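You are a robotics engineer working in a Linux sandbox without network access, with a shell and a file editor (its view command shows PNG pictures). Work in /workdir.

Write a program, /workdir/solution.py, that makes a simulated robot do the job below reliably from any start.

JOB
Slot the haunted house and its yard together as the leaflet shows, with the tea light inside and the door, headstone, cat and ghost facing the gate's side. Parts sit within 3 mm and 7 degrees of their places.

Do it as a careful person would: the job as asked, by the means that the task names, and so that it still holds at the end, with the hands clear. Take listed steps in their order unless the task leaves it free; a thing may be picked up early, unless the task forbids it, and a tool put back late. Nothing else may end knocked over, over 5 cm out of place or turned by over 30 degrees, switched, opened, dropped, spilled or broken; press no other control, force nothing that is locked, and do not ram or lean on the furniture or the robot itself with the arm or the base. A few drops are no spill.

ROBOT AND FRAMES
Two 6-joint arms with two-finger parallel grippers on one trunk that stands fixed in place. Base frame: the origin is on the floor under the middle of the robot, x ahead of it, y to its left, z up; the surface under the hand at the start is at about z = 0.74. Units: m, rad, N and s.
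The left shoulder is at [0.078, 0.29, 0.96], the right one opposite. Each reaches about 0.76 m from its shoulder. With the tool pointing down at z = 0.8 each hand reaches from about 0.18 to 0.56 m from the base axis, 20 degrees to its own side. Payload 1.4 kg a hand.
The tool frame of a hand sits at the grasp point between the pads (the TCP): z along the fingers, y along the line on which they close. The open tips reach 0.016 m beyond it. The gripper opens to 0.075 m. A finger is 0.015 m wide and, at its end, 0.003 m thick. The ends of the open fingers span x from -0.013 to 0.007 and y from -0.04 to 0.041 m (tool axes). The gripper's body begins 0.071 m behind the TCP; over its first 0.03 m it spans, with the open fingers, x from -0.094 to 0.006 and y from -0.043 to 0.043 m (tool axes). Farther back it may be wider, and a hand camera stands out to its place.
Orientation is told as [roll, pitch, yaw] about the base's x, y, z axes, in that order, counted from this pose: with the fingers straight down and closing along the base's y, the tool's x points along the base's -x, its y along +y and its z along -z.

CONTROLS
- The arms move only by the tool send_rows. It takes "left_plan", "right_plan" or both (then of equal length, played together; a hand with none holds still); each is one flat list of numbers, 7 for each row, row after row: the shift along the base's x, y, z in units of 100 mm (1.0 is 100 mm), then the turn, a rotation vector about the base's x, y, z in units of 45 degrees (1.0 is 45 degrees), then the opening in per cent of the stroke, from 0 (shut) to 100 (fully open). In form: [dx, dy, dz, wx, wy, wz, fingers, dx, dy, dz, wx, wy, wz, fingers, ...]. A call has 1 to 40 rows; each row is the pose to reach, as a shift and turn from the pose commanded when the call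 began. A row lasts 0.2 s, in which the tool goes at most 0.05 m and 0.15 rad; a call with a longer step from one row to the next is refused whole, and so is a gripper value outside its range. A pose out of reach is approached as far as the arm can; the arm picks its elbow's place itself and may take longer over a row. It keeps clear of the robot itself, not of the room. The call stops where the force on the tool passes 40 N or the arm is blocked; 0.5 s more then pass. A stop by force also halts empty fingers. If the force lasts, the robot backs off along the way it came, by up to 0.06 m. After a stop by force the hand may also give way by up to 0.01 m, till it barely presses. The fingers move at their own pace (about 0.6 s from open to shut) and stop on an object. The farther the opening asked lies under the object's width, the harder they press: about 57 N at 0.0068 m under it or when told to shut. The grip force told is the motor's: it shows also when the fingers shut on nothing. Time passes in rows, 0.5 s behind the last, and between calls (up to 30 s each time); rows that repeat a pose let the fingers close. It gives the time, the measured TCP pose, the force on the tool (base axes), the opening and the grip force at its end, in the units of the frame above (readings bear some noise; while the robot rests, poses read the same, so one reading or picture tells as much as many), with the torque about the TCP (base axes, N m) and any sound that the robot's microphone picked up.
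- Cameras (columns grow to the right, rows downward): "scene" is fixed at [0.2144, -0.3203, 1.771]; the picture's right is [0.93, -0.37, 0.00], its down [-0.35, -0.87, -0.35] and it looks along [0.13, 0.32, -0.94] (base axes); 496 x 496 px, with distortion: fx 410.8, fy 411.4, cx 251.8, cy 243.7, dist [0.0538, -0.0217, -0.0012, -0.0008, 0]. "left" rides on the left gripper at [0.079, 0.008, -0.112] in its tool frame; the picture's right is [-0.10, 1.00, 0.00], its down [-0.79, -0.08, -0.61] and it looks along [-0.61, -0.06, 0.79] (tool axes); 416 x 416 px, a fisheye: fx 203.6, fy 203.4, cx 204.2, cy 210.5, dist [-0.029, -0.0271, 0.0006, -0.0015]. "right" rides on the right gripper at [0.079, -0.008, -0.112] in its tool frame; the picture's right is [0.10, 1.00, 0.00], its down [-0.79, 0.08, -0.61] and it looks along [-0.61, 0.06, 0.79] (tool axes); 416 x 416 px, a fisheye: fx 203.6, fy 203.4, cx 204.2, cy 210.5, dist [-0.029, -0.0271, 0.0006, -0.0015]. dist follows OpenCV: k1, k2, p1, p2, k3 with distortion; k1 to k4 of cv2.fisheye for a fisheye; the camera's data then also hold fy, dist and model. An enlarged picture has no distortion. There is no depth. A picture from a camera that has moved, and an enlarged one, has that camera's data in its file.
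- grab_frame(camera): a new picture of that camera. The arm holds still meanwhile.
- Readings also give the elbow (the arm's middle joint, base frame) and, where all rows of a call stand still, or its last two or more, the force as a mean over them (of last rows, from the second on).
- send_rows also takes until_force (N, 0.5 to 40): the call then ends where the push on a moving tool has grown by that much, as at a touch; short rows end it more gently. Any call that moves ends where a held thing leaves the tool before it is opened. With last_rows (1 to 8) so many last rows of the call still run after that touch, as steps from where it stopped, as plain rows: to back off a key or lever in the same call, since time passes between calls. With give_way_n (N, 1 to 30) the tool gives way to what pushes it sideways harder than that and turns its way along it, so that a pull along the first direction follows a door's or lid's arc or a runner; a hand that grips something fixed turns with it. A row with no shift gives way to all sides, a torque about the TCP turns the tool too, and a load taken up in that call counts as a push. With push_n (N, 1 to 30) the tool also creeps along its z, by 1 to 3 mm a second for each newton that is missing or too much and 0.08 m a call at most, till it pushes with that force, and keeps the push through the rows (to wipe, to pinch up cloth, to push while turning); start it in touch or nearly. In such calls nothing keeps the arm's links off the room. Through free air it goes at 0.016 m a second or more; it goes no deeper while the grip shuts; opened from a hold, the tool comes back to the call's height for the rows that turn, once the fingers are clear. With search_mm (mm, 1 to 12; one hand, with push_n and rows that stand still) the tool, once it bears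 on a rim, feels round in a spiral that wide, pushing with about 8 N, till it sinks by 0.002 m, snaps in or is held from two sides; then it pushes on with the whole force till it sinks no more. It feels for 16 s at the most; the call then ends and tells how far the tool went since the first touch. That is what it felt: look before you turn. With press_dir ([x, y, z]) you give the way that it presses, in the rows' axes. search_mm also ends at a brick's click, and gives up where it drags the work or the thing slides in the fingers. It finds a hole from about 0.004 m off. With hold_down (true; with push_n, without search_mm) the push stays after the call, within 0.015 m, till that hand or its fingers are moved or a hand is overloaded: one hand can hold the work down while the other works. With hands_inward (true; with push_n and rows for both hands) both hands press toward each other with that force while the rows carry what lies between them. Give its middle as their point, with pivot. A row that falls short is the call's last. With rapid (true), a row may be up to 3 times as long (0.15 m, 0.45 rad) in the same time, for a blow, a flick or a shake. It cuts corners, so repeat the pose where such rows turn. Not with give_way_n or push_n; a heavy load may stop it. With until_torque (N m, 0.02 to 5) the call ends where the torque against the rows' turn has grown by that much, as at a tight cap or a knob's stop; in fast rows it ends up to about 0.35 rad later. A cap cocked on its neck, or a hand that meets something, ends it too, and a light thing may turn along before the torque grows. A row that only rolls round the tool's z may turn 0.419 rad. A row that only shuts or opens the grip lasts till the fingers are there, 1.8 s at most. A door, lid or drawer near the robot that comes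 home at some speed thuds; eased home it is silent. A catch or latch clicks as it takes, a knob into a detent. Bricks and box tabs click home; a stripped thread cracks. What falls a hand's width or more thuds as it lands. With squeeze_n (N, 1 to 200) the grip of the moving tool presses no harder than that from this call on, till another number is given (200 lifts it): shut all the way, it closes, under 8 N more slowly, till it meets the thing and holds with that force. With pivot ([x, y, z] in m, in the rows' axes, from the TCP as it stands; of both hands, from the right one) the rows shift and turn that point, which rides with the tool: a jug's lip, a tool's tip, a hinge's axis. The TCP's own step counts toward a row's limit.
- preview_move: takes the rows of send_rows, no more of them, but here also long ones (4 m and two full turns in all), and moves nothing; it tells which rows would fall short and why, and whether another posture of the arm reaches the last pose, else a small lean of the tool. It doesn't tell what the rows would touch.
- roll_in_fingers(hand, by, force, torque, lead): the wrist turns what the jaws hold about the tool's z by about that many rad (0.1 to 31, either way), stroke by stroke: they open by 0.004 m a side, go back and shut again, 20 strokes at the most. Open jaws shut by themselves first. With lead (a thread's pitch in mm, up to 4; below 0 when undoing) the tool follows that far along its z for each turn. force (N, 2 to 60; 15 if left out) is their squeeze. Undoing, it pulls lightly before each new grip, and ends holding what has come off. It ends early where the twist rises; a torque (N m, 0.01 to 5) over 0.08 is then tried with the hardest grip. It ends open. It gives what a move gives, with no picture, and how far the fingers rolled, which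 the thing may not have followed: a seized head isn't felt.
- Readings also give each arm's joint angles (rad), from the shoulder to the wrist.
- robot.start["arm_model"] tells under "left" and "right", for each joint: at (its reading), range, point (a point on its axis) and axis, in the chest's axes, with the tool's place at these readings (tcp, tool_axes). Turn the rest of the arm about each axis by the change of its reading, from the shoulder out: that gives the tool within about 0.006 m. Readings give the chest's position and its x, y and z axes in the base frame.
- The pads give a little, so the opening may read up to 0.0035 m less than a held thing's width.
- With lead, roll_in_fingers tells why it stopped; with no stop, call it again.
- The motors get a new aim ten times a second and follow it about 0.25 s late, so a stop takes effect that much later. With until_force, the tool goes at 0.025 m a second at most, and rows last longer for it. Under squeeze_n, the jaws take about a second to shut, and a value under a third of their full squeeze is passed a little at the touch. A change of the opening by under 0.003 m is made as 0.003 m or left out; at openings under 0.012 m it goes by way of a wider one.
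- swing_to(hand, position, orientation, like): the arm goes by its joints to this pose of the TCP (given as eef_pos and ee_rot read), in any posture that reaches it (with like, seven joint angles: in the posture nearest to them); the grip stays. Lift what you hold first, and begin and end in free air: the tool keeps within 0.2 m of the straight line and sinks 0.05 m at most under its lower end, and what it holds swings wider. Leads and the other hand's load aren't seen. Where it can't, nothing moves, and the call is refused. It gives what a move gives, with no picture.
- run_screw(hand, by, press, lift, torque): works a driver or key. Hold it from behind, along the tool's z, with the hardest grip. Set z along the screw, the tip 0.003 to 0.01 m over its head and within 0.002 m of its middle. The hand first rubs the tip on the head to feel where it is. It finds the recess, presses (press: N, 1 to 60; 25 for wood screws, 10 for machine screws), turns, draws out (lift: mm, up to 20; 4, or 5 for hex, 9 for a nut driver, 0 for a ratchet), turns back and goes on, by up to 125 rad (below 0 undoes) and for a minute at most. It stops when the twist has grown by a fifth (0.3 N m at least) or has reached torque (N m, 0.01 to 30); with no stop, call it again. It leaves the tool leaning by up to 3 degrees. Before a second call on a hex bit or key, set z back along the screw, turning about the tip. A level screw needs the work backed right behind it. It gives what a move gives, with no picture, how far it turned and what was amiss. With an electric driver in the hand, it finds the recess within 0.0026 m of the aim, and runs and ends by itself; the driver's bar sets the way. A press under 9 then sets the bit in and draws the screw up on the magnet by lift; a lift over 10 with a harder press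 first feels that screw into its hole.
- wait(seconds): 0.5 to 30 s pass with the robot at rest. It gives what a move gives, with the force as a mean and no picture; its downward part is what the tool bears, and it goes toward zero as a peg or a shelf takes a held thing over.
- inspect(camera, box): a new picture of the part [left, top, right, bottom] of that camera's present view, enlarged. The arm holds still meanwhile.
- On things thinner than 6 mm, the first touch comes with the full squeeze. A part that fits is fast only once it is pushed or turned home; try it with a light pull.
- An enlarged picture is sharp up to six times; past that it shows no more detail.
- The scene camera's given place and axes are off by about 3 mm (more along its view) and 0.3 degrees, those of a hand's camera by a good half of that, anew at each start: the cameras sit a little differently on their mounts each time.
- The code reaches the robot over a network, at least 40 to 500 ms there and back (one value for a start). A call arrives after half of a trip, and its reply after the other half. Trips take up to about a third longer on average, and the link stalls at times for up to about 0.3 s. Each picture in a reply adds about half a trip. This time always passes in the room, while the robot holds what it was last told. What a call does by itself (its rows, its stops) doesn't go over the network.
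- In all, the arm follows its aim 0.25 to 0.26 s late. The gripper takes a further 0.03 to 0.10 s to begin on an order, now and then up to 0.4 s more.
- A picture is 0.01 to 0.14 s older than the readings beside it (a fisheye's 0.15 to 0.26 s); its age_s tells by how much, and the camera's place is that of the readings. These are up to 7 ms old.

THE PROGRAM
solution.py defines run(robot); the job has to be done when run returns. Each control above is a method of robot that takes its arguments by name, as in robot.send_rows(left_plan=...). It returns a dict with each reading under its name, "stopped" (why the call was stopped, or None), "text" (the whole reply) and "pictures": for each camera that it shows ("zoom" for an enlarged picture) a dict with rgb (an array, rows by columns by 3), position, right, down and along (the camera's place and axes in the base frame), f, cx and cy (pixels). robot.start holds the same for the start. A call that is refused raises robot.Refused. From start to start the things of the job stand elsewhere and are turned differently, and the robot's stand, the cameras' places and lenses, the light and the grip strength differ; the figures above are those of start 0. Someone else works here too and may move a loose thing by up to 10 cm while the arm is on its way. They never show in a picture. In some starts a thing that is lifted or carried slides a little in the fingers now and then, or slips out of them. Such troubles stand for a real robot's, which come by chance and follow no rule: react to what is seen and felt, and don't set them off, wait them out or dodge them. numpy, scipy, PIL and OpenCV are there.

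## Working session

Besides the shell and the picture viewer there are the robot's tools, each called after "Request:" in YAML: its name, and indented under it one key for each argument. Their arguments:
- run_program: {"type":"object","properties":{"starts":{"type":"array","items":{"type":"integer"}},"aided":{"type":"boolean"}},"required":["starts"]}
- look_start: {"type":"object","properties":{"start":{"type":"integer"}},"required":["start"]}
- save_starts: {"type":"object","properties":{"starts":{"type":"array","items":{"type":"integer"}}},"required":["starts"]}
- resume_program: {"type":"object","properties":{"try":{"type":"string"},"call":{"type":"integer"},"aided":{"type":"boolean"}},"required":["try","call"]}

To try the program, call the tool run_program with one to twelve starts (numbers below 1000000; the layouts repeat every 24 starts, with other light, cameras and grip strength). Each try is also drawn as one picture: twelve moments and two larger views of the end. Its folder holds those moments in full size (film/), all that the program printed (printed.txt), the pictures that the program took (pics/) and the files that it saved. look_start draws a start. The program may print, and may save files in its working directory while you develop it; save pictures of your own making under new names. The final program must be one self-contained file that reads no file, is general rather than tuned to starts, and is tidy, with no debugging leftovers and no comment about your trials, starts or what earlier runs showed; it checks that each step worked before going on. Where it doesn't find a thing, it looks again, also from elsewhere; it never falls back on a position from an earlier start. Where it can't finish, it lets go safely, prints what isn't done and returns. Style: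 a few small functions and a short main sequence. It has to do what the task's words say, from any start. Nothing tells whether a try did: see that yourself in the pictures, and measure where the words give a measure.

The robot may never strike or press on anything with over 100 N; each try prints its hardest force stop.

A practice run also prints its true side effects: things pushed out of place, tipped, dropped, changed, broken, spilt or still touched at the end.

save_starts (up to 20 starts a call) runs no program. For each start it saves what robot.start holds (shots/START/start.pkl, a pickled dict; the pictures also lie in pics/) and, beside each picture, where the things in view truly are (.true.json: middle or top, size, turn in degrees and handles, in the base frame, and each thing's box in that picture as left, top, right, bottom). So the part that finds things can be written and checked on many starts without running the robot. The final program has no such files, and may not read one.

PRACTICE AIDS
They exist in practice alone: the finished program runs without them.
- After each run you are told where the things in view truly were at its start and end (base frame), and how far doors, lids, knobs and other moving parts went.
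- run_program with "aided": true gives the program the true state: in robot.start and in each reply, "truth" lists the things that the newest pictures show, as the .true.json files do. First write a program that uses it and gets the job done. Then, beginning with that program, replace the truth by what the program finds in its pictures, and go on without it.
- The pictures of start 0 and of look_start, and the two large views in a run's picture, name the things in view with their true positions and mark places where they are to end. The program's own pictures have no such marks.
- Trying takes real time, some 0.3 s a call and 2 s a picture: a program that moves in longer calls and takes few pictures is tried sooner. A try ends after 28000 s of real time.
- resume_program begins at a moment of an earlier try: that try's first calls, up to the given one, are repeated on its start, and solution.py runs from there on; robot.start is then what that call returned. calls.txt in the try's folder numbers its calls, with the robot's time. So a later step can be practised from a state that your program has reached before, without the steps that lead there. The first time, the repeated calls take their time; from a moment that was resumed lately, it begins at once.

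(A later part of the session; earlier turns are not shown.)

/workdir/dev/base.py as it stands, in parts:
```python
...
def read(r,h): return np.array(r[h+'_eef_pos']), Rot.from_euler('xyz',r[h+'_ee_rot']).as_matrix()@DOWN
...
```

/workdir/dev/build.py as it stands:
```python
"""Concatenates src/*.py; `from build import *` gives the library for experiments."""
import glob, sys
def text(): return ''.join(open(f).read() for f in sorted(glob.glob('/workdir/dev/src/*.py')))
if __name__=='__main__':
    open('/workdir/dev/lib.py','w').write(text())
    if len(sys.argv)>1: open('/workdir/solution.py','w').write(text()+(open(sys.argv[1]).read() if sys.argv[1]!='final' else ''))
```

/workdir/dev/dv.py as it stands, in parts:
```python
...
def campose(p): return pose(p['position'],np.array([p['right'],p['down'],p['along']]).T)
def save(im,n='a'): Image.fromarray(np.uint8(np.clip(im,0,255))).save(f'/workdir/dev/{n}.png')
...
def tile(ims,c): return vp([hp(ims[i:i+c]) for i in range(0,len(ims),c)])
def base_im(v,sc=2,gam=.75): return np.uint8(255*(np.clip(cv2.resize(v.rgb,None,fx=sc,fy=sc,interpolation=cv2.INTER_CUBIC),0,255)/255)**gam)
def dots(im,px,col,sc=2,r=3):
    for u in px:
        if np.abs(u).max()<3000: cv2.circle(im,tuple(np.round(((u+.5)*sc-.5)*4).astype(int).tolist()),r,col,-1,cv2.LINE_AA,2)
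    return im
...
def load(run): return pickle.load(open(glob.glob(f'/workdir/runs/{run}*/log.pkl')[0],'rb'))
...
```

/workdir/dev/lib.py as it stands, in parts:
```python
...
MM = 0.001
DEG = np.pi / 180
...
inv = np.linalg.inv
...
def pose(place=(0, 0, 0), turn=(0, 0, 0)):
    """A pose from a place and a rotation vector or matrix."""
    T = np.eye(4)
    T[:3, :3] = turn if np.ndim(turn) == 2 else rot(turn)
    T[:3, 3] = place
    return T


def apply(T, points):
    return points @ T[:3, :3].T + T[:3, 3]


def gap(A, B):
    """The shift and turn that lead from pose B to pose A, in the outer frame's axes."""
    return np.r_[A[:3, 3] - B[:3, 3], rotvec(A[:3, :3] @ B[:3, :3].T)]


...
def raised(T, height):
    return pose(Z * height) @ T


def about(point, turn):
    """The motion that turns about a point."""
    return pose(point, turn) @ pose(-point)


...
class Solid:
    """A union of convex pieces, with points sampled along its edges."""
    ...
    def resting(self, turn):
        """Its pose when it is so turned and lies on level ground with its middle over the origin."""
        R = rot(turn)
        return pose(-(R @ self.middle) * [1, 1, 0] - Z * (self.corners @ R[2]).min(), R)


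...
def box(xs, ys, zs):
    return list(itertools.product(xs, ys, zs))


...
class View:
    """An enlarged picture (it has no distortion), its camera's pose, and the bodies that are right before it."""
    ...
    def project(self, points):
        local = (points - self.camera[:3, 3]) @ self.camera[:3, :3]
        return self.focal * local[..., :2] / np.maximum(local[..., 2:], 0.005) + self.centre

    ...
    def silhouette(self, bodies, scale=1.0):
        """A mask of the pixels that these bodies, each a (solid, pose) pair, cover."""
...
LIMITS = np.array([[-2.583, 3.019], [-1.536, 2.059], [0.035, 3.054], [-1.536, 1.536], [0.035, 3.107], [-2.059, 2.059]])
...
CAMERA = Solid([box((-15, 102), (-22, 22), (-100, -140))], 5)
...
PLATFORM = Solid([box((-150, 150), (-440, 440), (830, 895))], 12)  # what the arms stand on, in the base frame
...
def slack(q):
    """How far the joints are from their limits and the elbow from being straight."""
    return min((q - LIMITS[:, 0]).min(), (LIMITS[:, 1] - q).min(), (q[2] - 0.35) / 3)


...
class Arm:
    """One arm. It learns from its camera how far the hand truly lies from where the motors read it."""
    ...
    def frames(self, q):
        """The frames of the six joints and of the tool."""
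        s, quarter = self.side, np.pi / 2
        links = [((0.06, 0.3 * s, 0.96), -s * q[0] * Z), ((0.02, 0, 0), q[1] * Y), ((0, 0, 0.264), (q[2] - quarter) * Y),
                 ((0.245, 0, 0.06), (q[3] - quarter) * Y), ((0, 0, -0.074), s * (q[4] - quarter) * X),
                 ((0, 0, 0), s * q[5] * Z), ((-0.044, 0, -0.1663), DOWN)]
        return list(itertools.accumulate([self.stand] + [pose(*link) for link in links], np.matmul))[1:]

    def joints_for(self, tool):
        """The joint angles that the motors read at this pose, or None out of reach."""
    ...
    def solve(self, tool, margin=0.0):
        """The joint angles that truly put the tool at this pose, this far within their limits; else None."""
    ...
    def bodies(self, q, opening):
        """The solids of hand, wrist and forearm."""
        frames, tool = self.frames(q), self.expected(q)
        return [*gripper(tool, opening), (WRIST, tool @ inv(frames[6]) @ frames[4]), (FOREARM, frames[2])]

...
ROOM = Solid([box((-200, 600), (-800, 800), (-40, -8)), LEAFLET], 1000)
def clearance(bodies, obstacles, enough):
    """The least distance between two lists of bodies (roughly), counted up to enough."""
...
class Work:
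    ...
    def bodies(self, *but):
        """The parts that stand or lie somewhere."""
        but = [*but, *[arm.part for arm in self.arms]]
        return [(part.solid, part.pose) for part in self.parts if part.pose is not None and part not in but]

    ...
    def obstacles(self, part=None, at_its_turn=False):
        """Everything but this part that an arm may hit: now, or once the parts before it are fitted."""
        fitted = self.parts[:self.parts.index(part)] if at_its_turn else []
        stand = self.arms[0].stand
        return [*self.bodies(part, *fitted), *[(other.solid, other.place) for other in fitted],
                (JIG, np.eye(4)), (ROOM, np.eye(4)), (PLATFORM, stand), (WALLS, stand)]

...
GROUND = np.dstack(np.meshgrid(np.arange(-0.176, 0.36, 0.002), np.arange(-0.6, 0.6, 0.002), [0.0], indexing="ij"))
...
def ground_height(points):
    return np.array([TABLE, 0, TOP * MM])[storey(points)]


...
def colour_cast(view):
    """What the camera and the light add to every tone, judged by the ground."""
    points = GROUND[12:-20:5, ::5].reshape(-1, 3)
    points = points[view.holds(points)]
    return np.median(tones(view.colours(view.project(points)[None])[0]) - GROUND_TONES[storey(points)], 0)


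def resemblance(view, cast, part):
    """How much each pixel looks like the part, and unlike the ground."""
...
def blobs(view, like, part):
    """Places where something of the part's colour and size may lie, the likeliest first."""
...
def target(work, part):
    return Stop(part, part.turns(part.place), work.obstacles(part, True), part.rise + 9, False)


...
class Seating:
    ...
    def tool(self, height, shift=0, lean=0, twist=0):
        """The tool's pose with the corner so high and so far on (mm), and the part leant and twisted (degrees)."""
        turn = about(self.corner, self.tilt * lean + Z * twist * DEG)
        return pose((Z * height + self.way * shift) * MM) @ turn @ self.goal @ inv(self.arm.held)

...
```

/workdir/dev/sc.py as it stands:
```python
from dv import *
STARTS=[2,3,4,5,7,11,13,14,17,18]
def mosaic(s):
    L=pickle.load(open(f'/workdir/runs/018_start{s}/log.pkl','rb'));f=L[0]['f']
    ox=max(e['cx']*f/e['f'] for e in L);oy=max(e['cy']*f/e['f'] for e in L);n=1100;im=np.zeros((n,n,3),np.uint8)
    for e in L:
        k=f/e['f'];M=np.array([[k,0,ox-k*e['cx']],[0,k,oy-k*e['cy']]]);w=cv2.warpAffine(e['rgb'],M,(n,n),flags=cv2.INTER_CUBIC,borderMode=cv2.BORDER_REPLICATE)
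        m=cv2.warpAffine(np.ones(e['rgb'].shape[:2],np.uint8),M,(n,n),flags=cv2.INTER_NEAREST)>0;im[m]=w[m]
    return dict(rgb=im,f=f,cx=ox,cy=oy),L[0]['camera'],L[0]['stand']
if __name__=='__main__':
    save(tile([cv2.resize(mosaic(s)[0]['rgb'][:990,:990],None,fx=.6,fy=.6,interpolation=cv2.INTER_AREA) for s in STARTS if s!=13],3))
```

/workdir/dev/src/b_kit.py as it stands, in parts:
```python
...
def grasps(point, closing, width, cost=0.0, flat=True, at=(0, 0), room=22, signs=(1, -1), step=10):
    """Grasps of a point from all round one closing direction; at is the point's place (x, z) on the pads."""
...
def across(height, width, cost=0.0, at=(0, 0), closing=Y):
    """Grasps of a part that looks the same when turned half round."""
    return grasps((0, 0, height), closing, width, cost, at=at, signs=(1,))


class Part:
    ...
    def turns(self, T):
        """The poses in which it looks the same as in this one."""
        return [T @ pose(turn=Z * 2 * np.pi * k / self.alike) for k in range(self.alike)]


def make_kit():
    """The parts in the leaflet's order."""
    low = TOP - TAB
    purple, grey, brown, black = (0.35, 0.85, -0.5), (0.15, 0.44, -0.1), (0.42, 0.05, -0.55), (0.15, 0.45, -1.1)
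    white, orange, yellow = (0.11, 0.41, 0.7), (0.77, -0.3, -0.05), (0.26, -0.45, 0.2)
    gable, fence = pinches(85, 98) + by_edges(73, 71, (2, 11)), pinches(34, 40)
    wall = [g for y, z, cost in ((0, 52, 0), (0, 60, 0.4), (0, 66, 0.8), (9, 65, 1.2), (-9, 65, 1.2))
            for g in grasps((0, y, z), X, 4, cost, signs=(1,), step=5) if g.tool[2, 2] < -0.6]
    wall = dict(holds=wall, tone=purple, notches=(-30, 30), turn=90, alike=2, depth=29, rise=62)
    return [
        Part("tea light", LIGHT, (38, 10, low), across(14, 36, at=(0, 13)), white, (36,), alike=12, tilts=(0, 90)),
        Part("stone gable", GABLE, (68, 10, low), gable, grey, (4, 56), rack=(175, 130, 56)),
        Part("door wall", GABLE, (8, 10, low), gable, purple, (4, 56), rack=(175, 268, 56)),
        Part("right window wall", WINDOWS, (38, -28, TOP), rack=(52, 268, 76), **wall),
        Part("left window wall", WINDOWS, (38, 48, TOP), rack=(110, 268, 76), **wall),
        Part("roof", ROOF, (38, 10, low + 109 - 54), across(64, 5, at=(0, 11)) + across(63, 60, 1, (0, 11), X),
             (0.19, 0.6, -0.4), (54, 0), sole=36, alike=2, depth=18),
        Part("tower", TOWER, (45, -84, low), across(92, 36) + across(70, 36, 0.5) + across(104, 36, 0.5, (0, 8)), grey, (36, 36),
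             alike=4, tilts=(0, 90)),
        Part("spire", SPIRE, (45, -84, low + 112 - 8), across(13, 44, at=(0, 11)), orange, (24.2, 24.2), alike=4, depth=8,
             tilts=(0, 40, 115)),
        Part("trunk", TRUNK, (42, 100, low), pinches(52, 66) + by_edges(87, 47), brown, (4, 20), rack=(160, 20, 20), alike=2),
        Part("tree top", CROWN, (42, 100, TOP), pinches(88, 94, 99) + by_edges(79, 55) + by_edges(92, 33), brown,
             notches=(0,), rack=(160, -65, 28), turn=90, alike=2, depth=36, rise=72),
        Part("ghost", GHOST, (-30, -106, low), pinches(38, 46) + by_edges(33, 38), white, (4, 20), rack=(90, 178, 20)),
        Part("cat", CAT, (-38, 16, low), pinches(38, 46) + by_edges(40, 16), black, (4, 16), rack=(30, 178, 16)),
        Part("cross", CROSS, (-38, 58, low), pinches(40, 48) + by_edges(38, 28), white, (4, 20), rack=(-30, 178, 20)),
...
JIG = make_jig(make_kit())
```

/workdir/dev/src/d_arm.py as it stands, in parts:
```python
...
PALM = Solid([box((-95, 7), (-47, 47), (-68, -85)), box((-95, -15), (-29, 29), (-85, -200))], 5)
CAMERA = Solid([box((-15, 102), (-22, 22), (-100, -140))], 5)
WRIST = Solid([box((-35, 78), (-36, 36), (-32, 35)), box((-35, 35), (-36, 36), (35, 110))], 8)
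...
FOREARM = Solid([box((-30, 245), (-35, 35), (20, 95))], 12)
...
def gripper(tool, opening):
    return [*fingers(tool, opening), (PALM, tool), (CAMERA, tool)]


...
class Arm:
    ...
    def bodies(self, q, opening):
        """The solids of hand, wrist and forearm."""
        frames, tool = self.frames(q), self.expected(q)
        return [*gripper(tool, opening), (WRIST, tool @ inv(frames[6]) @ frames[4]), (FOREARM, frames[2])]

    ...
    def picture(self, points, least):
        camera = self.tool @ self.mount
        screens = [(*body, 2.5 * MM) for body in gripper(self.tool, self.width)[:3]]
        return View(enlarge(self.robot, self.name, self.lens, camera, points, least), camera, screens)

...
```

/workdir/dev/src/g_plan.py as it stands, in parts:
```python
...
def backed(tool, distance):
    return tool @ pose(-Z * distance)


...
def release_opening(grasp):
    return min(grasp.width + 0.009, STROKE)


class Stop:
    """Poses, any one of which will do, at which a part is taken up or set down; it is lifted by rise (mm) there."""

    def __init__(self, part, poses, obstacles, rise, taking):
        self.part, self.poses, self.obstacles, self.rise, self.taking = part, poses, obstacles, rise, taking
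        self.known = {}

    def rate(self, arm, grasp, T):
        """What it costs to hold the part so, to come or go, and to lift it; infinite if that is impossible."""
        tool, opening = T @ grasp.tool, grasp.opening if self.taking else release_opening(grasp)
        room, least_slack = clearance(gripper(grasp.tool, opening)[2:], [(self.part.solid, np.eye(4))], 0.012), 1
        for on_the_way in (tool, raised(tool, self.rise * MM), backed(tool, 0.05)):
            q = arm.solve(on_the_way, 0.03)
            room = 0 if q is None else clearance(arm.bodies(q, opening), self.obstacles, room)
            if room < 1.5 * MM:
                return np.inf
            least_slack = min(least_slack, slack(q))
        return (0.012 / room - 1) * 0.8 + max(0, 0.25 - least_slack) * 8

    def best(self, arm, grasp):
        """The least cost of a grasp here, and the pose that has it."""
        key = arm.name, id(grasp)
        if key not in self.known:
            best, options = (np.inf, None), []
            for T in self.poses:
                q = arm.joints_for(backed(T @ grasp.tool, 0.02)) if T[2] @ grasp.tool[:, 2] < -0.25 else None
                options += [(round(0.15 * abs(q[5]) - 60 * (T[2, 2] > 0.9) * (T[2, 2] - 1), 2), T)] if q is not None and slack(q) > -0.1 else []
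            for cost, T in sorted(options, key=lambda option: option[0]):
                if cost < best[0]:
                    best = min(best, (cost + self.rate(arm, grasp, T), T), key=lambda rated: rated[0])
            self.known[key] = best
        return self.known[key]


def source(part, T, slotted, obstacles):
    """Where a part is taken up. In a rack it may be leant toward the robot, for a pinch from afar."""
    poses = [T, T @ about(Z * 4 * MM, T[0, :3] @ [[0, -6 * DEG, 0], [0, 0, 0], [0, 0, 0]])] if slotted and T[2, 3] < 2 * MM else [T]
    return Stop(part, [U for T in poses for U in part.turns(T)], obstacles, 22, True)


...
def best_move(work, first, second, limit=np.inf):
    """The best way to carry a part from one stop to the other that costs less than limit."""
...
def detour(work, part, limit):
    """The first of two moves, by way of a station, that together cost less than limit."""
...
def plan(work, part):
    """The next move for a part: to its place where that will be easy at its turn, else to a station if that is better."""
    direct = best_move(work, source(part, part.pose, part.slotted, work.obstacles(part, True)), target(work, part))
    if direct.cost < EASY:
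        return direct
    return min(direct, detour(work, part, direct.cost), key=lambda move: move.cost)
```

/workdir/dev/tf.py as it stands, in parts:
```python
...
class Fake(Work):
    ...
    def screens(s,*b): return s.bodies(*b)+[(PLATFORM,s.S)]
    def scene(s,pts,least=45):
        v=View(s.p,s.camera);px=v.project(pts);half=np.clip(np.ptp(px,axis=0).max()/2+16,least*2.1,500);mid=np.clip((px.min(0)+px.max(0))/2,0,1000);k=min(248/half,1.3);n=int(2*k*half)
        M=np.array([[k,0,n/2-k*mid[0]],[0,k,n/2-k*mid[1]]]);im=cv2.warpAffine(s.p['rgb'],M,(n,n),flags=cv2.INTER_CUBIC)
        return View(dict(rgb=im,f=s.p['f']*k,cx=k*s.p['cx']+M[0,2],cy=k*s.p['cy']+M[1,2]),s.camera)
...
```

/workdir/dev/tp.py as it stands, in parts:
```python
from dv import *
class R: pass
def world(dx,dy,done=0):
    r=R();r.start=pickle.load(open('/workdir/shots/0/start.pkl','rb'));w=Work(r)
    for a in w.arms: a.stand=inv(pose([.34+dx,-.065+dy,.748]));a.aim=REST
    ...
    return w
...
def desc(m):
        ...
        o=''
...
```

```bash
cd /workdir/dev; python3 - <<'E'
def sub(f,a,b,cnt=1):
    s=open(f).read();assert a in s,(f,a);open(f,'w').write(s.replace(a,b,cnt))
sub('src/g_plan.py','''            best, options = (np.inf, None), []
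            for T in self.poses:
                q = arm.joints_for(backed(T @ grasp.tool, 0.02)) if T[2] @ grasp.tool[:, 2] < -0.25 else None
                options += [(round(0.15 * abs(q[5]) - 60 * (T[2, 2] > 0.9) * (T[2, 2] - 1), 2), T)] if q is not None and slack(q) > -0.1 else []
''','''            best, options = (np.inf, None), []
            for T in self.poses:
                q = arm.joints_for(backed(T @ grasp.tool, 0.02)) if T[2] @ grasp.tool[:, 2] < -0.25 else None
                if q is not None and slack(q) > -0.1:
                    options.append((0.1 * abs(q[5]) + 4 * np.linalg.norm(T[:3, 2] - self.poses[0][:3, 2]), T))
''')
sub('src/g_plan.py','''    poses = [T, T @ about(Z * 4 * MM, T[0, :3] @ [[0, -6 * DEG, 0], [0, 0, 0], [0, 0, 0]])] if slotted and T[2, 3] < 2 * MM else [T]
''','''    poses = [T, about(T[:3, 3] + Z * 4 * MM, Y * -6 * DEG) @ T] if slotted and T[2, 3] < 2 * MM else [T]
''')
E
cat > tq.py <<'E'
from tp import *
import sys
DXY={0:(0,0),1:(0,-.05),11:(0,-.05),2:(.15,.1),3:(.1,0),4:(.05,.1),13:(.05,.1),5:(.1,.05),12:(.1,.05),6:(0,.05),7:(0,.05),14:(.1,.1),17:(.1,.1),18:(0,.1)}
F=pickle.load(open('found.pkl','rb'))
def layout(s):
    dx,dy=DXY.get(s,(.05,.05));w=world(dx,dy);o=np.array([.343+dx,-.065+dy,.748]);T={};P={p.name:p for p in w.parts}
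    for f in glob.glob(f'/workdir/shots/{s}/**/*.true.json',recursive=True):
        t=json.load(open(f));t=t if isinstance(t,list) else t.get('things',t)
        for x in t: T[x['name']]=x
    for n,k in (('tower','square tower'),('roof','gabled roof'),('spire','tower spire'),('tea light','battery tea light')):
        x=T[k];R=P[n].solid.resting(Y*(np.pi/2 if x['tilt']>45 else 0));c=np.array(x['centre'])-o
        P[n].pose=pose(c*[1,1,0],Z*(x['yaw']+(90 if n=='roof' else -90 if x['tilt']>45 else 0))*DEG)@R
        P[n].pose[2,3]+=ground_height(c)
        if F.get(s,{}).get(n) is not None and n in('roof','tower'): P[n].pose=F[s][n]
    for n,d in (('orange pumpkin',(-.1,-.3,0)),('yellow pumpkin',(-.14,-.19,-.008))):
        P[n].pose=F.get(s,{}).get(n) if F.get(s,{}).get(n) is not None else pose(d)
    return w
def home(p,m): return m.goal is not None and any(abs(m.goal-T).max()<1e-6 for T in p.turns(p.place))
if __name__=='__main__':
  for s in [int(a) for a in sys.argv[1:]]:
    w=layout(s);t0=time.time();o=f'{s}:';ok=set()
    def do(p,m):
        global o
        if not home(p,m) or m.cost>4.5 or not p.rack: o+=f" [{p.name} {desc(m)}"+('' if home(p,m) else f" ->{np.round(m.goal[:2,3]*1000)} t{np.degrees(np.arccos(min(1,m.goal[2,2]))):.0f}")+']'
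        p.pose=m.goal;p.slotted=bool(p.rack);p.done=home(p,m)
    for k,p in enumerate(w.parts):
        for q in w.parts[k+1:]:
            if q.name not in ok:
                m=plan(w,q)
                if m.arm:
                    if home(q,m): ok.add(q.name)
                    else: do(q,m)
        for _ in range(4):
            m=plan(w,p)
            if not m.arm: o+=f' **{p.name} NONE**';p.pose=p.place;p.done=True;break
            do(p,m)
            if p.done: break
    print(o,f'{time.time()-t0:.0f}s',flush=True)
E
python3 build.py; (timeout 560 python3 tq.py 0 2 3 5 11 17 18 > /tmp/o1 2>&1 & timeout 560 python3 tq.py 1 4 6 7 14 19 10 12 > /tmp/o2 2>&1; wait); cat /tmp/o1 /tmp/o2
```

```text
0: [orange pumpkin 12.4rF  0  28 ->[ -80. -235.] t0] [tea light  4.3rF  0  27] [orange pumpkin  8.2rF  0  28 ->[  30. -285.] t0] [roof  0.3rF 10  75] [tower  0.5rF 20  92] [spire  1.0rF  0  24] [orange pumpkin  5.5rF 50  25 ->[140. 200.] t0] [orange pumpkin  3.5lF 20  27] [yellow pumpkin  6.6rF  0  27] 43s
2: [trunk  5.5lE 50  94 ->[-78. -78.] t0] [tree top  7.7rE 50  99 ->[-78.  91.] t0] **tea light NONE** [roof  1.4rF 50  71] [tower  4.0rF 60 108] [spire  2.0rF 30  23] [yellow pumpkin 12.8rF 50  23 ->[ -80. -235.] t0] [orange pumpkin  6.1lF 20  27] [yellow pumpkin  4.3rF  0  27] 38s
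3: [tea light  4.7rF  0  27] [right window wall  4.5lF 40  65] [roof  1.4rF 50  71] [tower  3.0lF 60  92] [spire  1.3rF 10  24] [orange pumpkin  5.6lF 20  27] [yellow pumpkin  3.9rF  0  27] 20s
5: [tea light  5.5rF  0  27] [roof  1.4rF 50  71] **tower NONE** [spire  1.6rF 20  23] [tree top  4.5rF 50  94] [orange pumpkin  6.2lF 10  28] [yellow pumpkin  4.2rF  0  27] 21s
11: [orange pumpkin  8.7rF  0  28 ->[ 140. -185.] t0] [tea light  4.3rF  0  27] [roof  0.7rF 30  74] **tower NONE** [spire  1.0rF  0  24] [orange pumpkin  6.9rF 40  26 ->[140. 200.] t0] [orange pumpkin  5.4lF  0  28] [yellow pumpkin  3.4rF  0  27] 39s
17: **tea light NONE** [roof  1.0rF 40  72] **tower NONE** [spire  1.6rF 20  23] [tree top  4.8rF 70  88] [orange pumpkin  6.2rF 30  27] [yellow pumpkin  5.3rF  0  27] 21s
18: [orange pumpkin  4.7rF  0  28 ->[ -25. -235.] t0] [tea light  4.4rF  0  27] [roof  0.5rF 20  74] **tower NONE** [spire  1.4rF 10  24] [orange pumpkin  4.4lF 20  27] [yellow pumpkin  6.4lF  0  27] 54s
1: [tea light  4.4rF  0  27] [roof  0.4rF  0  75] [tower  0.3rF  0  92] [spire  1.0rF  0  24] [orange pumpkin  7.0rF 40  26 ->[140. 200.] t0] [orange pumpkin  5.4lF  0  28] [yellow pumpkin  6.2rF  0  27] 20s
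4: [tower  8.4rF 90 104 ->[-108. -237.] t90] [orange pumpkin  6.7rF 40  26 ->[ -25. -235.] t0] [yellow pumpkin  5.8rF 10  27 ->[ -80. -185.] t0] [tea light  5.0rF  0  27] [roof  0.7rF 30  74] [tower  2.2rF 50 109] [spire  1.4rF 10  24] [orange pumpkin  5.3lF 20  27] [yellow pumpkin  4.2lF  0  27] 46s
6: [tea light  4.3rF  0  27] [roof  0.5rF 10  75] [orange pumpkin  4.7rF  0  28 ->[ -25. -185.] t0] [tower  0.3rF  0  92] [spire  1.0rF  0  24] [orange pumpkin  4.4lF 20  27] [yellow pumpkin  6.6rF  0  27] 46s
7: [orange pumpkin  4.7rF  0  28 ->[ -25. -185.] t0] [tea light  4.4rF  0  27] [tower  7.4rF 80 105 ->[-128. -257.] t90] [roof  0.3rF 10  75] [tower  2.7rF 60 108] [spire  1.1rF  0  24] [orange pumpkin  4.4lF 20  27] [yellow pumpkin  6.6rF  0  27] 58s
14: **tea light NONE** [roof  1.0rF 40  72] [tower  2.1lF 60  92] [spire  1.7rF 20  23] [tree top  4.8rF 70  88] [orange pumpkin  6.0rF 30  27] [yellow pumpkin  4.2rF  0  27] 20s
19: [yellow pumpkin  5.7rF 10  27 ->[ -80. -185.] t0] [tea light  4.4rF  0  27] [roof  4.2rF 20  73] [tower  1.1lF 40  92] [spire  1.2rF 10  24] [orange pumpkin  6.1rF 30  27] [yellow pumpkin  4.2rF  0  27] 31s
10: [yellow pumpkin  5.7rF 10  27 ->[ -25. -285.] t0] [tea light  4.4rF  0  27] [roof  0.9rF 30  74] [tower  1.9rF 60  92] [spire  1.2rF 10  24] [orange pumpkin  6.1rF 30  27] [yellow pumpkin  4.2rF  0  27] 39s
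12: [tea light  5.4rF  0  27] [roof  0.7rF 30  74] [tower  0.5rF 20  92] [spire  1.5rF 20  23] [tree top  4.5rF 50  94] [orange pumpkin  6.1rF 30  27] [yellow pumpkin  5.6rF  0  27] 20s
```

```bash
cd /workdir/dev; python3 - <<'E'
def sub(f,a,b,cnt=1):
    s=open(f).read();assert a in s,(f,a);open(f,'w').write(s.replace(a,b,cnt))
sub('src/b_kit.py','''across(92, 36) + across(70, 36, 0.5) + across(104, 36, 0.5, (0, 8)), grey, (36, 36),
             alike=4, tilts=(0, 90)),''','''tower, grey, (36, 36), alike=4, tilts=(0, 90)),''')
sub('src/b_kit.py','''    wall = [g for y''','''    tower = [g for z, cost in ((90, 0), (103, 0.4), (65, 0.6), (40, 1), (16, 2)) for g in across(z, 36, cost, (0, 6))]
    wall = [g for y''')
sub('src/b_kit.py','across(14, 36, at=(0, 13))','across(14, 36, at=(1, 12))')
sub('src/g_plan.py','''            room = 0 if q is None else clearance(arm.bodies(q, opening), self.obstacles, room)
''','''            room = 0 if q is None else leeway(arm.bodies(q, opening), self.obstacles, room)
''')
sub('src/g_plan.py','''class Stop:''','''def leeway(bodies, obstacles, enough):
    """An arm's clearance, given that its fingertips may come close to the ground."""
    ground = [(solid, raised(T, -4.5 * MM) if solid in (JIG, ROOM) else T) for solid, T in obstacles]
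    return clearance(bodies[2:], obstacles, clearance(bodies[:2], ground, enough))


class Stop:''')
s=open('src/g_plan.py').read()
s+='''

def in_the_way(work, part):
    """The fewest unfitted neighbours without which the part could be taken."""
    others = [other for other in work.parts if other is not part and not other.done and other.pose is not None]
    others = sorted(others, key=lambda other: np.linalg.norm(gap(other.pose, part.pose)[:2]))[:4]
    for some in [some for count in (0, 1, 2) for some in itertools.combinations(others, count)]:
        gone = [other.pose for other in some]
        here = source(part, part.pose, part.slotted, [body for body in work.obstacles(part) if not any(body[1] is T for T in gone)])
        if best_move(work, here, here, 12).arm:
            return some
    return ()
'''
open('src/g_plan.py','w').write(s)
sub('tq.py','''                m=plan(w,q)
''','''                m=plan(w,q)
                if not m.arm:
                    B=in_the_way(w,q);o+=f' ({q.name} blocked by {[b.name for b in B]})'
                    for b in B:
                        m=detour(w,b,np.inf)
                        if m.arm: do(b,m)
                    m=plan(w,q) if B else m
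''')
sub('tq.py',"m.cost>4.5 or not p.rack","m.cost>4.5 or p.name=='tower'")
E
python3 build.py; (timeout 560 python3 tq.py 5 11 0 2 3  > /tmp/o1 2>&1 & timeout 560 python3 tq.py 17 18 4 7 14  > /tmp/o2 2>&1; wait); cat /tmp/o1 /tmp/o2
```

```text
5: (tower blocked by []) (tower blocked by []) (tower blocked by []) (tower blocked by []) (tower blocked by []) (tower blocked by []) **tower NONE** [tree top  4.5rF 50  94] 21s
11: (tower blocked by ['tree top']) [tree top  2.5rF  0  88 ->[-78.  91.] t0] [tower 12.3rF120  62 ->[ 140. -129.] t90] [orange pumpkin  4.4rF  0  28 ->[  85. -285.] t0] [tower  3.9rF 50 107] 56s
0: [orange pumpkin  8.3rF 10  28 ->[ -80. -235.] t0] [orange pumpkin  3.9rF 10  28 ->[  30. -285.] t0] [tower  0.5rF 20  96] 37s
2: [trunk  5.5lE 50  94 ->[-78. -78.] t0] [tree top  7.7rE 50  99 ->[-78.  91.] t0] [tower  4.8rF 60 106] [yellow pumpkin  9.4rF 50  23] 31s
3: [right window wall  4.5lF 40  65] [tower  2.7lF 60  93] 18s
17: (tower blocked by []) (tower blocked by []) (tower blocked by []) (tower blocked by []) (tower blocked by []) (tower blocked by []) **tower NONE** [tree top  4.8rF 70  88] 22s
18: (tower blocked by ['trunk', 'tree top']) [trunk  1.4lF 10  52 ->[-78. -78.] t0] [tree top  3.0rF 30  88 ->[-78.  91.] t0] [tower 12.3rF130  36 ->[ -53. -237.] t90] [orange pumpkin  3.2rF  0  28 ->[ 140. -285.] t0] [tower  1.5rF 50  94] 42s
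4: [tower  6.3rF 90  90 ->[-108. -237.] t90] [tower  1.5rF 50  94] 25s
7: [orange pumpkin  3.2rF  0  28 ->[ -25. -235.] t0] [tower  5.3rF 70  67] 37s
14: [tower  2.0lF 60  93] [tree top  4.8rF 70  88] 17s
```

```bash
cd /workdir/dev; sed -i 's/best_move(work, here, here, 12)/best_move(work, here, here, 18)/' src/g_plan.py
python3 build.py; (timeout 560 python3 tq.py 5   > /tmp/o1 2>&1 & timeout 560 python3 tq.py 17  > /tmp/o2 2>&1; wait); cat /tmp/o1 /tmp/o2
cat > t.py <<'E'
from tq import *
def why(w,st,arm,g,T):
    tool=T@g.tool;op=g.opening if st.taking else release_opening(g)
    if tool[2,2]>-.25: return 'up'
    best=(1,'')
    for nm,t in (('at',tool),('back',backed(tool,.05)),('up',raised(tool,st.rise*MM))):
        q=arm.solve(t,.03)
        if q is None:
            q=arm.joints_for(t)
            return nm+(':far' if q is None else ':lim%d'%np.argmin(np.minimum(q-LIMITS[:,0],LIMITS[:,1]-q)*[1,1,.3,1,1,1]))
        names=[p.name for p in w.parts if p.pose is not None and p is not st.part]+['jig','room','plat','wall']
        for bn,b in zip(['f1','f2','palm','cam','wrist','fore'],arm.bodies(q,op)):
            for on,o in zip(names,st.obstacles):
                c=clearance([b],[o],.012)
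                if c<best[0]: best=(c,f'{bn}/{on[:6]}')
    return f'{best[0]*1000:.0f}'+(best[1] if best[0]<.0119 else '')
if __name__=='__main__':
  for s in (5,17):
    w=layout(s);p=w.parts[6];w.parts[8].pose=w.parts[9].pose=None
    a=source(p,p.pose,False,w.obstacles(p))
    for arm in w.arms:
        for g in p.grasps:
            for T in a.poses:
                r=why(w,a,arm,g,T)
                if r!='up' and 'at:' not in r and (T@g.tool)[0,2]>0 and abs((T@g.tool)[2,1])<.3 and (T@g.tool)[2,0]<0: print(s,arm.name[0],np.round((T@g.tool)[:3,2],1),np.round(g.tool[2,3]*1000),r)
E
timeout 100 python3 t.py
```

```text
5: (tower blocked by []) (tower blocked by []) (tower blocked by []) (tower blocked by []) (tower blocked by []) (tower blocked by []) **tower NONE** [tree top  4.5rF 50  94] 21s
17: (tower blocked by []) (tower blocked by []) (tower blocked by []) (tower blocked by []) (tower blocked by []) (tower blocked by []) **tower NONE** [tree top  4.8rF 70  88] 23s
5 r [ 0.8  0.2 -0.6] 11.0 -5cam/jig
17 r [ 0.7 -0.1 -0.7] 37.0 -3f1/room
17 r [ 0.8 -0.1 -0.6] 61.0 -7cam/room
17 r [ 0.7 -0.1 -0.7] 13.0 -9f1/room
17 r [ 0.8 -0.1 -0.6] 36.0 -13cam/room
17 r [ 0.9 -0.1 -0.4] 85.0 -16cam/room
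17 r [ 0.9 -0.1 -0.4] 98.0 -16cam/room
17 r [ 0.9 -0.1 -0.4] 60.0 -16cam/room
17 r [ 0.8 -0.1 -0.6] 12.0 -16cam/room
17 r [ 0.9 -0.1 -0.4] 35.0 -16cam/room
17 r [ 0.9 -0.1 -0.4] 11.0 -16cam/room
```

```bash
cd /workdir/dev; cat > t2.py <<'E'
from dv import *
ims=[]
for s in (0,3,7,11,12,16):
    st=pickle.load(open(f'/workdir/shots/{s}/start.pkl','rb'));p=st['pictures']['scene']
    class R: start=st
    for n in ('left','right'):
        a=Arm(R,n);cam=campose(p);v=View(p,cam);tool=a.frames(a.read)[-1]
        def proj(P):
            loc=apply(inv(cam),P);return cv2.projectPoints(loc,np.zeros(3),np.zeros(3),np.array([[p['f'],0,p['cx']],[0,p['f'],p['cy']],[0,0,1]]),np.array(p.get('dist',[0,0,0,0,0]),float))[0][:,0]
        im=base_im(v,6,.6);c=proj(apply(tool,np.array([[.05,0,-.11]])))[0]
        dots(im,proj(apply(tool,CAMERA.points)),(0,255,255),6,4);dots(im,proj(apply(tool,np.array([a.mount[:3,3]]))),(255,0,0),6,10)
        x,y=np.int32(c*6)
        if 180<x<2790 and 180<y<2790: ims.append(im[y-180:y+180,x-180:x+180])
save(tile(ims[:10],5))
E
timeout 100 python3 t2.py
```

```text
(no output)
```

View /workdir/dev/a.png

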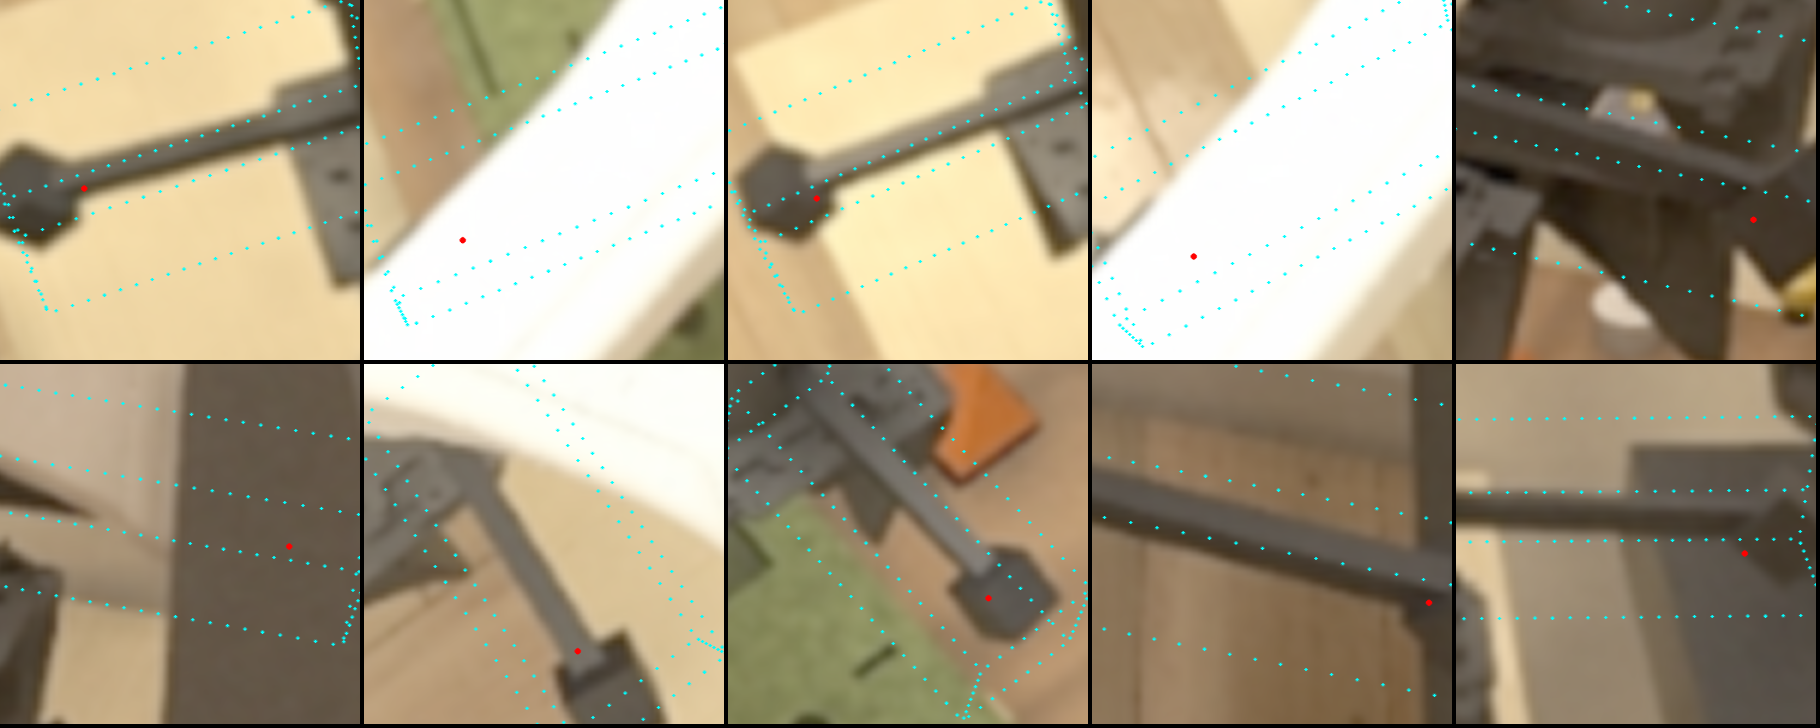

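```bash
cd /workdir/dev; python3 - <<'E'
def sub(f,a,b,cnt=1):
    s=open(f).read();assert a in s,(f,a);open(f,'w').write(s.replace(a,b,cnt))
sub('src/d_arm.py','CAMERA = Solid([box((-15, 102), (-22, 22), (-100, -140))], 5)','CAMERA = Solid([box((-14, 14), (-14, 14), (-27, 2)), box((-8, 8), (-6, 6), (-22, -4)) + box((-8, 8), (68, 86), (42, 60))], 4)')
sub('src/d_arm.py','(PALM, tool), (CAMERA, tool)]','(PALM, tool)]')
sub('src/d_arm.py','gripper(self.tool, self.width)[:3]]','gripper(self.tool, self.width)]')
sub('src/d_arm.py','''        return [*gripper(tool, opening), (WRIST, tool @ inv(frames[6]) @ frames[4]), (FOREARM, frames[2])]''','''        return [*gripper(tool, opening), (CAMERA, tool @ self.mount), (WRIST, tool @ inv(frames[6]) @ frames[4]),
                (FOREARM, frames[2])]''')
sub('src/d_arm.py','The solids of hand, wrist and forearm.','The solids of hand, camera, wrist and forearm.')
sub('src/b_kit.py','''    tower = [g for z, cost in ((90, 0), (103, 0.4), (65, 0.6), (40, 1), (16, 2)) for g in across(z, 36, cost, (0, 6))]
''','''    tower = [g for z, cost in ((90, 0), (103, 0.4), (65, 0.6), (40, 1)) for g in across(z, 36, cost, (0, 6))]
    tower += grasps((0, 0, 14), Y, 36, 2, at=(0, 8), signs=(1,), step=5)
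''')
sub('tq.py',"    for n,d in (('orange","    if s==17: P['tower'].pose=pose([.251,-.12,.022],P['tower'].pose[:3,:3])@pose(-Z*.056)\n    for n,d in (('orange")
E
python3 t2.py;python3 build.py; timeout 100 python3 t2.py; (timeout 560 python3 tq.py 5 18 2  > /tmp/o1 2>&1 & timeout 560 python3 tq.py 17 11 3 > /tmp/o2 2>&1; wait); cat /tmp/o1 /tmp/o2
```

```text
5: (tower blocked by []) (tower blocked by []) (tower blocked by []) (tower blocked by []) (tower blocked by []) (tower blocked by []) **tower NONE** [tree top  4.5rF 50  94] [ghost  5.3lE 40  41] 22s
18: (tower blocked by ['tree top']) [tree top  3.0rF 30  88 ->[-78. -71.] t0] [tower 12.3rF130  36 ->[ -53. -237.] t90] [orange pumpkin  3.1rF  0  28 ->[ 140. -285.] t0] [tower  1.5rF 50  94] 39s
2: [trunk  5.5lE 50  94 ->[-78. -78.] t0] [tree top  7.7rE 50  86 ->[-78.  91.] t0] [tower  3.3rF 60 106] [ghost  5.2lE 30  41] 33s
17: (tower blocked by ['tree top']) [tree top  5.4rF 60  88 ->[-78.  91.] t0] [tower 12.0rF120  37 ->[-128. -157.] t90] [tower  2.7rF 70  92] [ghost  4.5lF 20  46] 38s
11: (tower blocked by ['tree top']) [tree top  2.5rF  0  88 ->[-78.  91.] t0] [tower 11.9rF120  37 ->[ 140. -129.] t90] [orange pumpkin  4.4rF  0  28 ->[  85. -285.] t0] [tower  3.9rF 50 107] 57s
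3: [right window wall  4.5lF 40  65] [tower  2.7lF 60  93] [ghost  5.9lE 50  40] 21s
```

```bash
cd /workdir/dev; timeout 100 python3 t.py; cat > t3.py <<'E'
from t import *
w=layout(3)
for p in w.parts[:10]: p.pose=p.place
p=w.parts[10];a=source(p,p.pose,True,w.obstacles(p));b=target(w,p)
for arm in w.arms:
    for g in p.grasps:
        s=why(w,a,arm,g,p.pose);r=why(w,b,arm,g,p.place)
        if s[0] in '-0123456789' and r[0] in '-0123456789': print(arm.name[0],g.flat,np.round(g.tool[:3,2],1),round(g.tool[2,3]*1000),s,r)
E
timeout 100 python3 t3.py
```

```text
5 r [ 0.8  0.2 -0.6] 8.0 -4cam/jig
17 l [ 0.9 -0.1 -0.5] 8.0 -6cam/jig
17 l [ 0.9 -0.1 -0.4] 8.0 -16cam/room
17 r [ 0.7 -0.1 -0.7] 37.0 12
17 r [ 0.6 -0.1 -0.8] 11.0 5f2/jig
17 r [ 0.8 -0.1 -0.6] 61.0 1cam/jig
17 r [ 0.7 -0.1 -0.7] 10.0 6f2/jig
17 r [ 0.8 -0.1 -0.6] 36.0 -6cam/jig
17 r [ 0.9 -0.1 -0.4] 85.0 -4cam/jig
17 r [ 0.8 -0.1 -0.6] 9.0 1cam/jig
17 r [ 0.9 -0.1 -0.4] 98.0 -4cam/jig
17 r [ 0.9 -0.1 -0.4] 60.0 -9cam/room
17 r [ 0.8 -0.1 -0.6] 9.0 -6cam/jig
17 r [ 0.9 -0.1 -0.4] 35.0 -15cam/room
17 r [ 0.9 -0.1 -0.5] 8.0 -6cam/room
17 r [ 0.9 -0.1 -0.4] 8.0 -16cam/room
l True [ 0.  -0.5 -0.9] 38 12 1cam/orange
l True [ 0.  -0.6 -0.8] 38 12 1cam/orange
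l True [ 0.  -0.5 -0.9] 46 12 2cam/orange
l True [ 0.  -0.6 -0.8] 46 12 1cam/orange
l True [ 0.  -0.8 -0.6] 38 12 1cam/orange
l True [ 0.  -0.8 -0.6] 46 12 1cam/orange
l True [ 0.  -0.9 -0.5] 38 5cam/jig -8palm/orange
l True [ 0.  -0.9 -0.5] 46 12 -6palm/orange
l True [ 0.  -0.9 -0.3] 38 -12cam/room -8palm/orange
l True [ 0.  -0.9 -0.3] 46 -4cam/room -8palm/orange
l False [ 0.6  0.  -0.8] 41 5f2/trunk 12
l False [ 0.8  0.  -0.6] 40 5f2/trunk 12
l False [ 0.9  0.  -0.5] 38 1cam/headst 12
l False [ 0.9  0.  -0.3] 37 -13cam/room -14wrist/plat
r True [ 0.   0.8 -0.6] 38 -3f1/tree t 12
r True [ 0.   0.8 -0.6] 46 -1f1/tree t 12
r True [ 0.   0.9 -0.5] 38 -10f1/tree t 11cam/jig
r True [ 0.   0.9 -0.5] 46 -8f1/tree t 12
r False [ 0.8  0.  -0.6] 40 5f2/trunk 12
r False [ 0.9  0.  -0.5] 38 1cam/headst 12
r False [ 0.9  0.  -0.3] 37 -13cam/room -10wrist/plat
```

```bash
cd /workdir/dev; python3 - <<'E'
def sub(f,a,b,cnt=1):
    s=open(f).read();assert a in s,(f,a);open(f,'w').write(s.replace(a,b,cnt))
sub('src/b_kit.py','''    tower += grasps((0, 0, 14), Y, 36, 2, at=(0, 8), signs=(1,), step=5)
''','''    tower += [g for x in (-10, -4, 4, 10) for g in grasps((x, 0, 10), Y, 36, 1 + abs(x) / 10, at=(0, 8), signs=(1,), step=5)
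              if g.tool[2, 2] > 0.3 and g.tool[0, 2] * x < 0]
''')
sub('src/g_plan.py','here, here, 18)','here, here, 22)')
E
python3 build.py; timeout 100 python3 t.py | head; timeout 560 python3 tq.py 5
```

```text
5 r [ 0.8  0.2 -0.6] 4.0 -1cam/jig
5 r [ 0.8  0.2 -0.6] 4.0 5cam/jig
17 l [ 0.9 -0.1 -0.5] 4.0 -6cam/jig
17 l [ 0.9 -0.1 -0.5] 4.0 -6cam/jig
17 l [ 0.9 -0.1 -0.4] 4.0 -16cam/room
17 l [ 0.9 -0.1 -0.4] 4.0 -12cam/room
17 r [ 0.6 -0.1 -0.8] 7.0 5f2/jig
17 r [ 0.6 -0.1 -0.8] 7.0 up:lim2
17 r [ 0.7 -0.1 -0.7] 37.0 12
17 r [ 0.7 -0.1 -0.7] 6.0 5f2/jig
5: (tower blocked by ['trunk', 'tree top']) [trunk  4.4rF 50  66 ->[-78. -78.] t0] [tree top  5.6rF 40  88 ->[-78.  91.] t0] [tower 17.4rF140   4 ->[ -53. -237.] t90] [tower  3.9rF 60  93] [ghost  5.3lE 40  41] 44s
```

```bash
cd /workdir/dev; cat > t4.py <<'E'
from tf import *
ims=[]
for s,n in ((7,'roof'),(7,'tower'),(7,'tea light'),(13,'yellow pumpkin'),(13,'tea light'),(5,'tea light')):
    p,cam,S=mosaic(s);w=Fake(p,cam,S);ov=w.scene(GROUND[::267,::599].reshape(-1,3));part=[q for q in w.parts if q.name==n][0]
    cast=colour_cast(ov);print(s,cast)
    cov=ov.silhouette(w.screens(part));like=resemblance(ov,cast,part)*(1-cov)
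    im=base_im(ov,1);im[...,1]=np.maximum(im[...,1]*.6,like*255);im[...,0]=im[...,0]*.6;im[...,2]=np.maximum(im[...,2]*.6,cov*200)
    for k,b in enumerate(blobs(ov,like,part)): cv2.putText(im,str(k),tuple(int(v) for v in ov.project(b)),0,.6,(255,0,0),2)
    ims.append(im)
save(tile(ims,3))
E
timeout 100 python3 t4.py
```

```text
7 [ 0.011 -0.604  4.481]
7 [ 0.011 -0.604  4.481]
7 [ 0.011 -0.604  4.481]
13 [-0.028 -0.587  4.604]
13 [-0.028 -0.587  4.604]
5 [-0.275 -0.449  4.722]
```

View /workdir/dev/a.png

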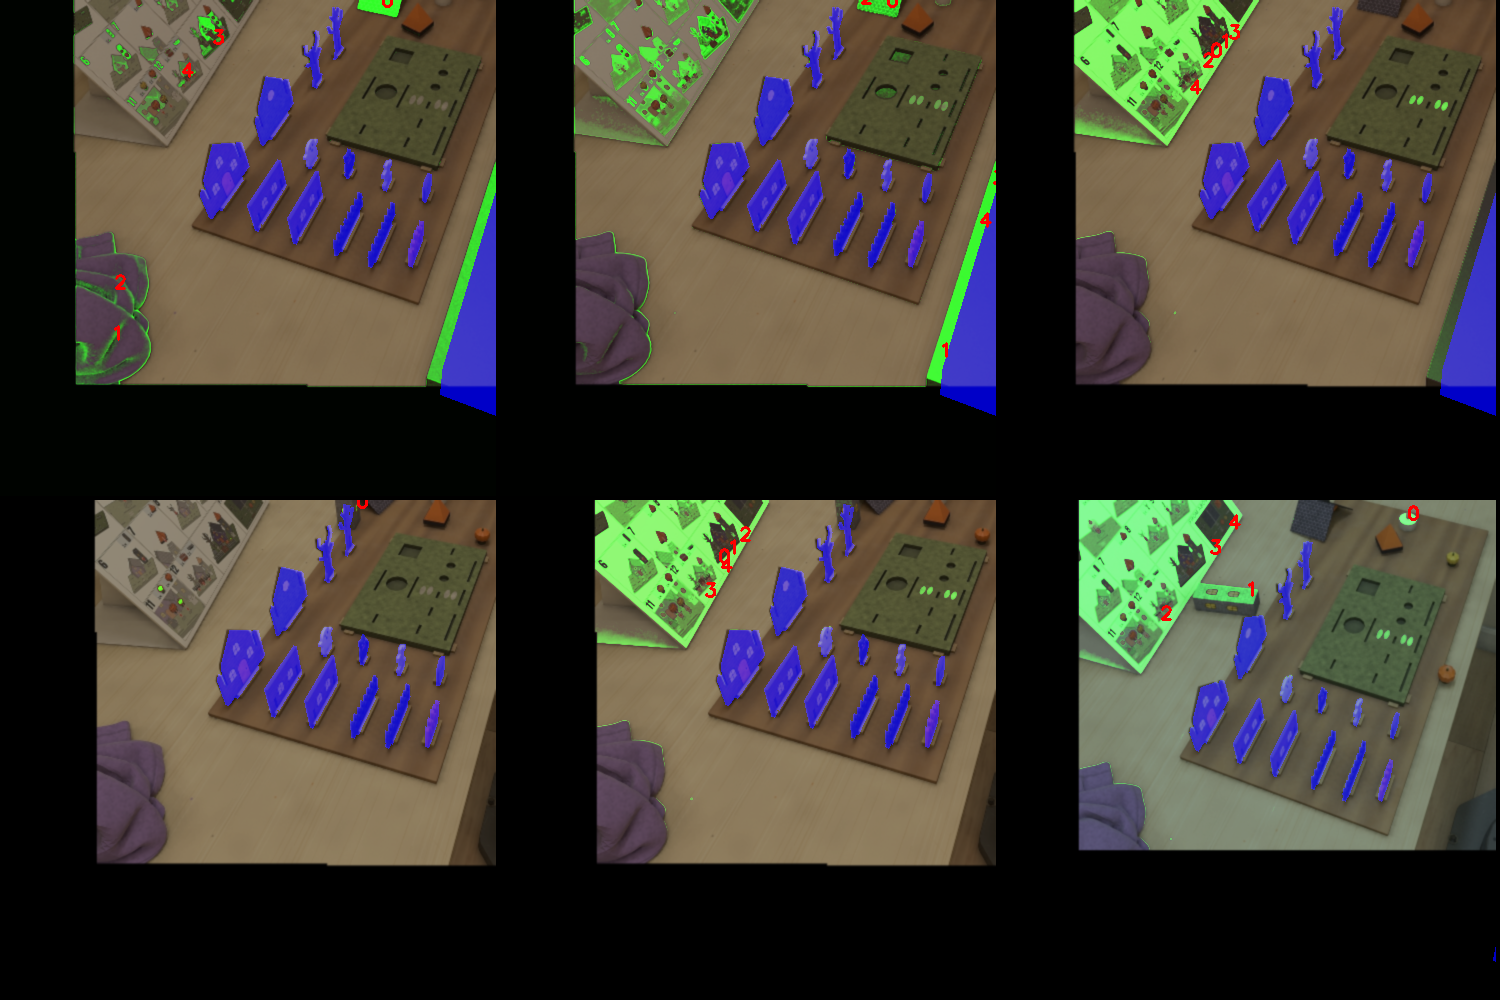

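```bash
cd /workdir/dev; cat > t4.py <<'E'
from tf import *
ims=[]
for s in (7,17,18,11,4,3):
    p,cam,S=mosaic(s);v=View(p,cam);im=base_im(v,1,.45)
    dots(im,v.project(apply(S,PLATFORM.points)),(0,255,255),1,8);print(s,apply(inv(S),cam[:3,3]))
    ims.append(cv2.resize(im[:1000,:1000],None,fx=.55,fy=.55,interpolation=cv2.INTER_AREA))
save(tile(ims,3))
E
timeout 100 python3 t4.py
```

```text
7 [0.107 0.643 1.445]
17 [-0.022  1.341  1.838]
18 [-0.215  1.311  1.776]
11 [-0.058  0.284  2.183]
4 [ 0.079 -0.396  2.138]
3 [ 0.257 -0.327  1.753]
```

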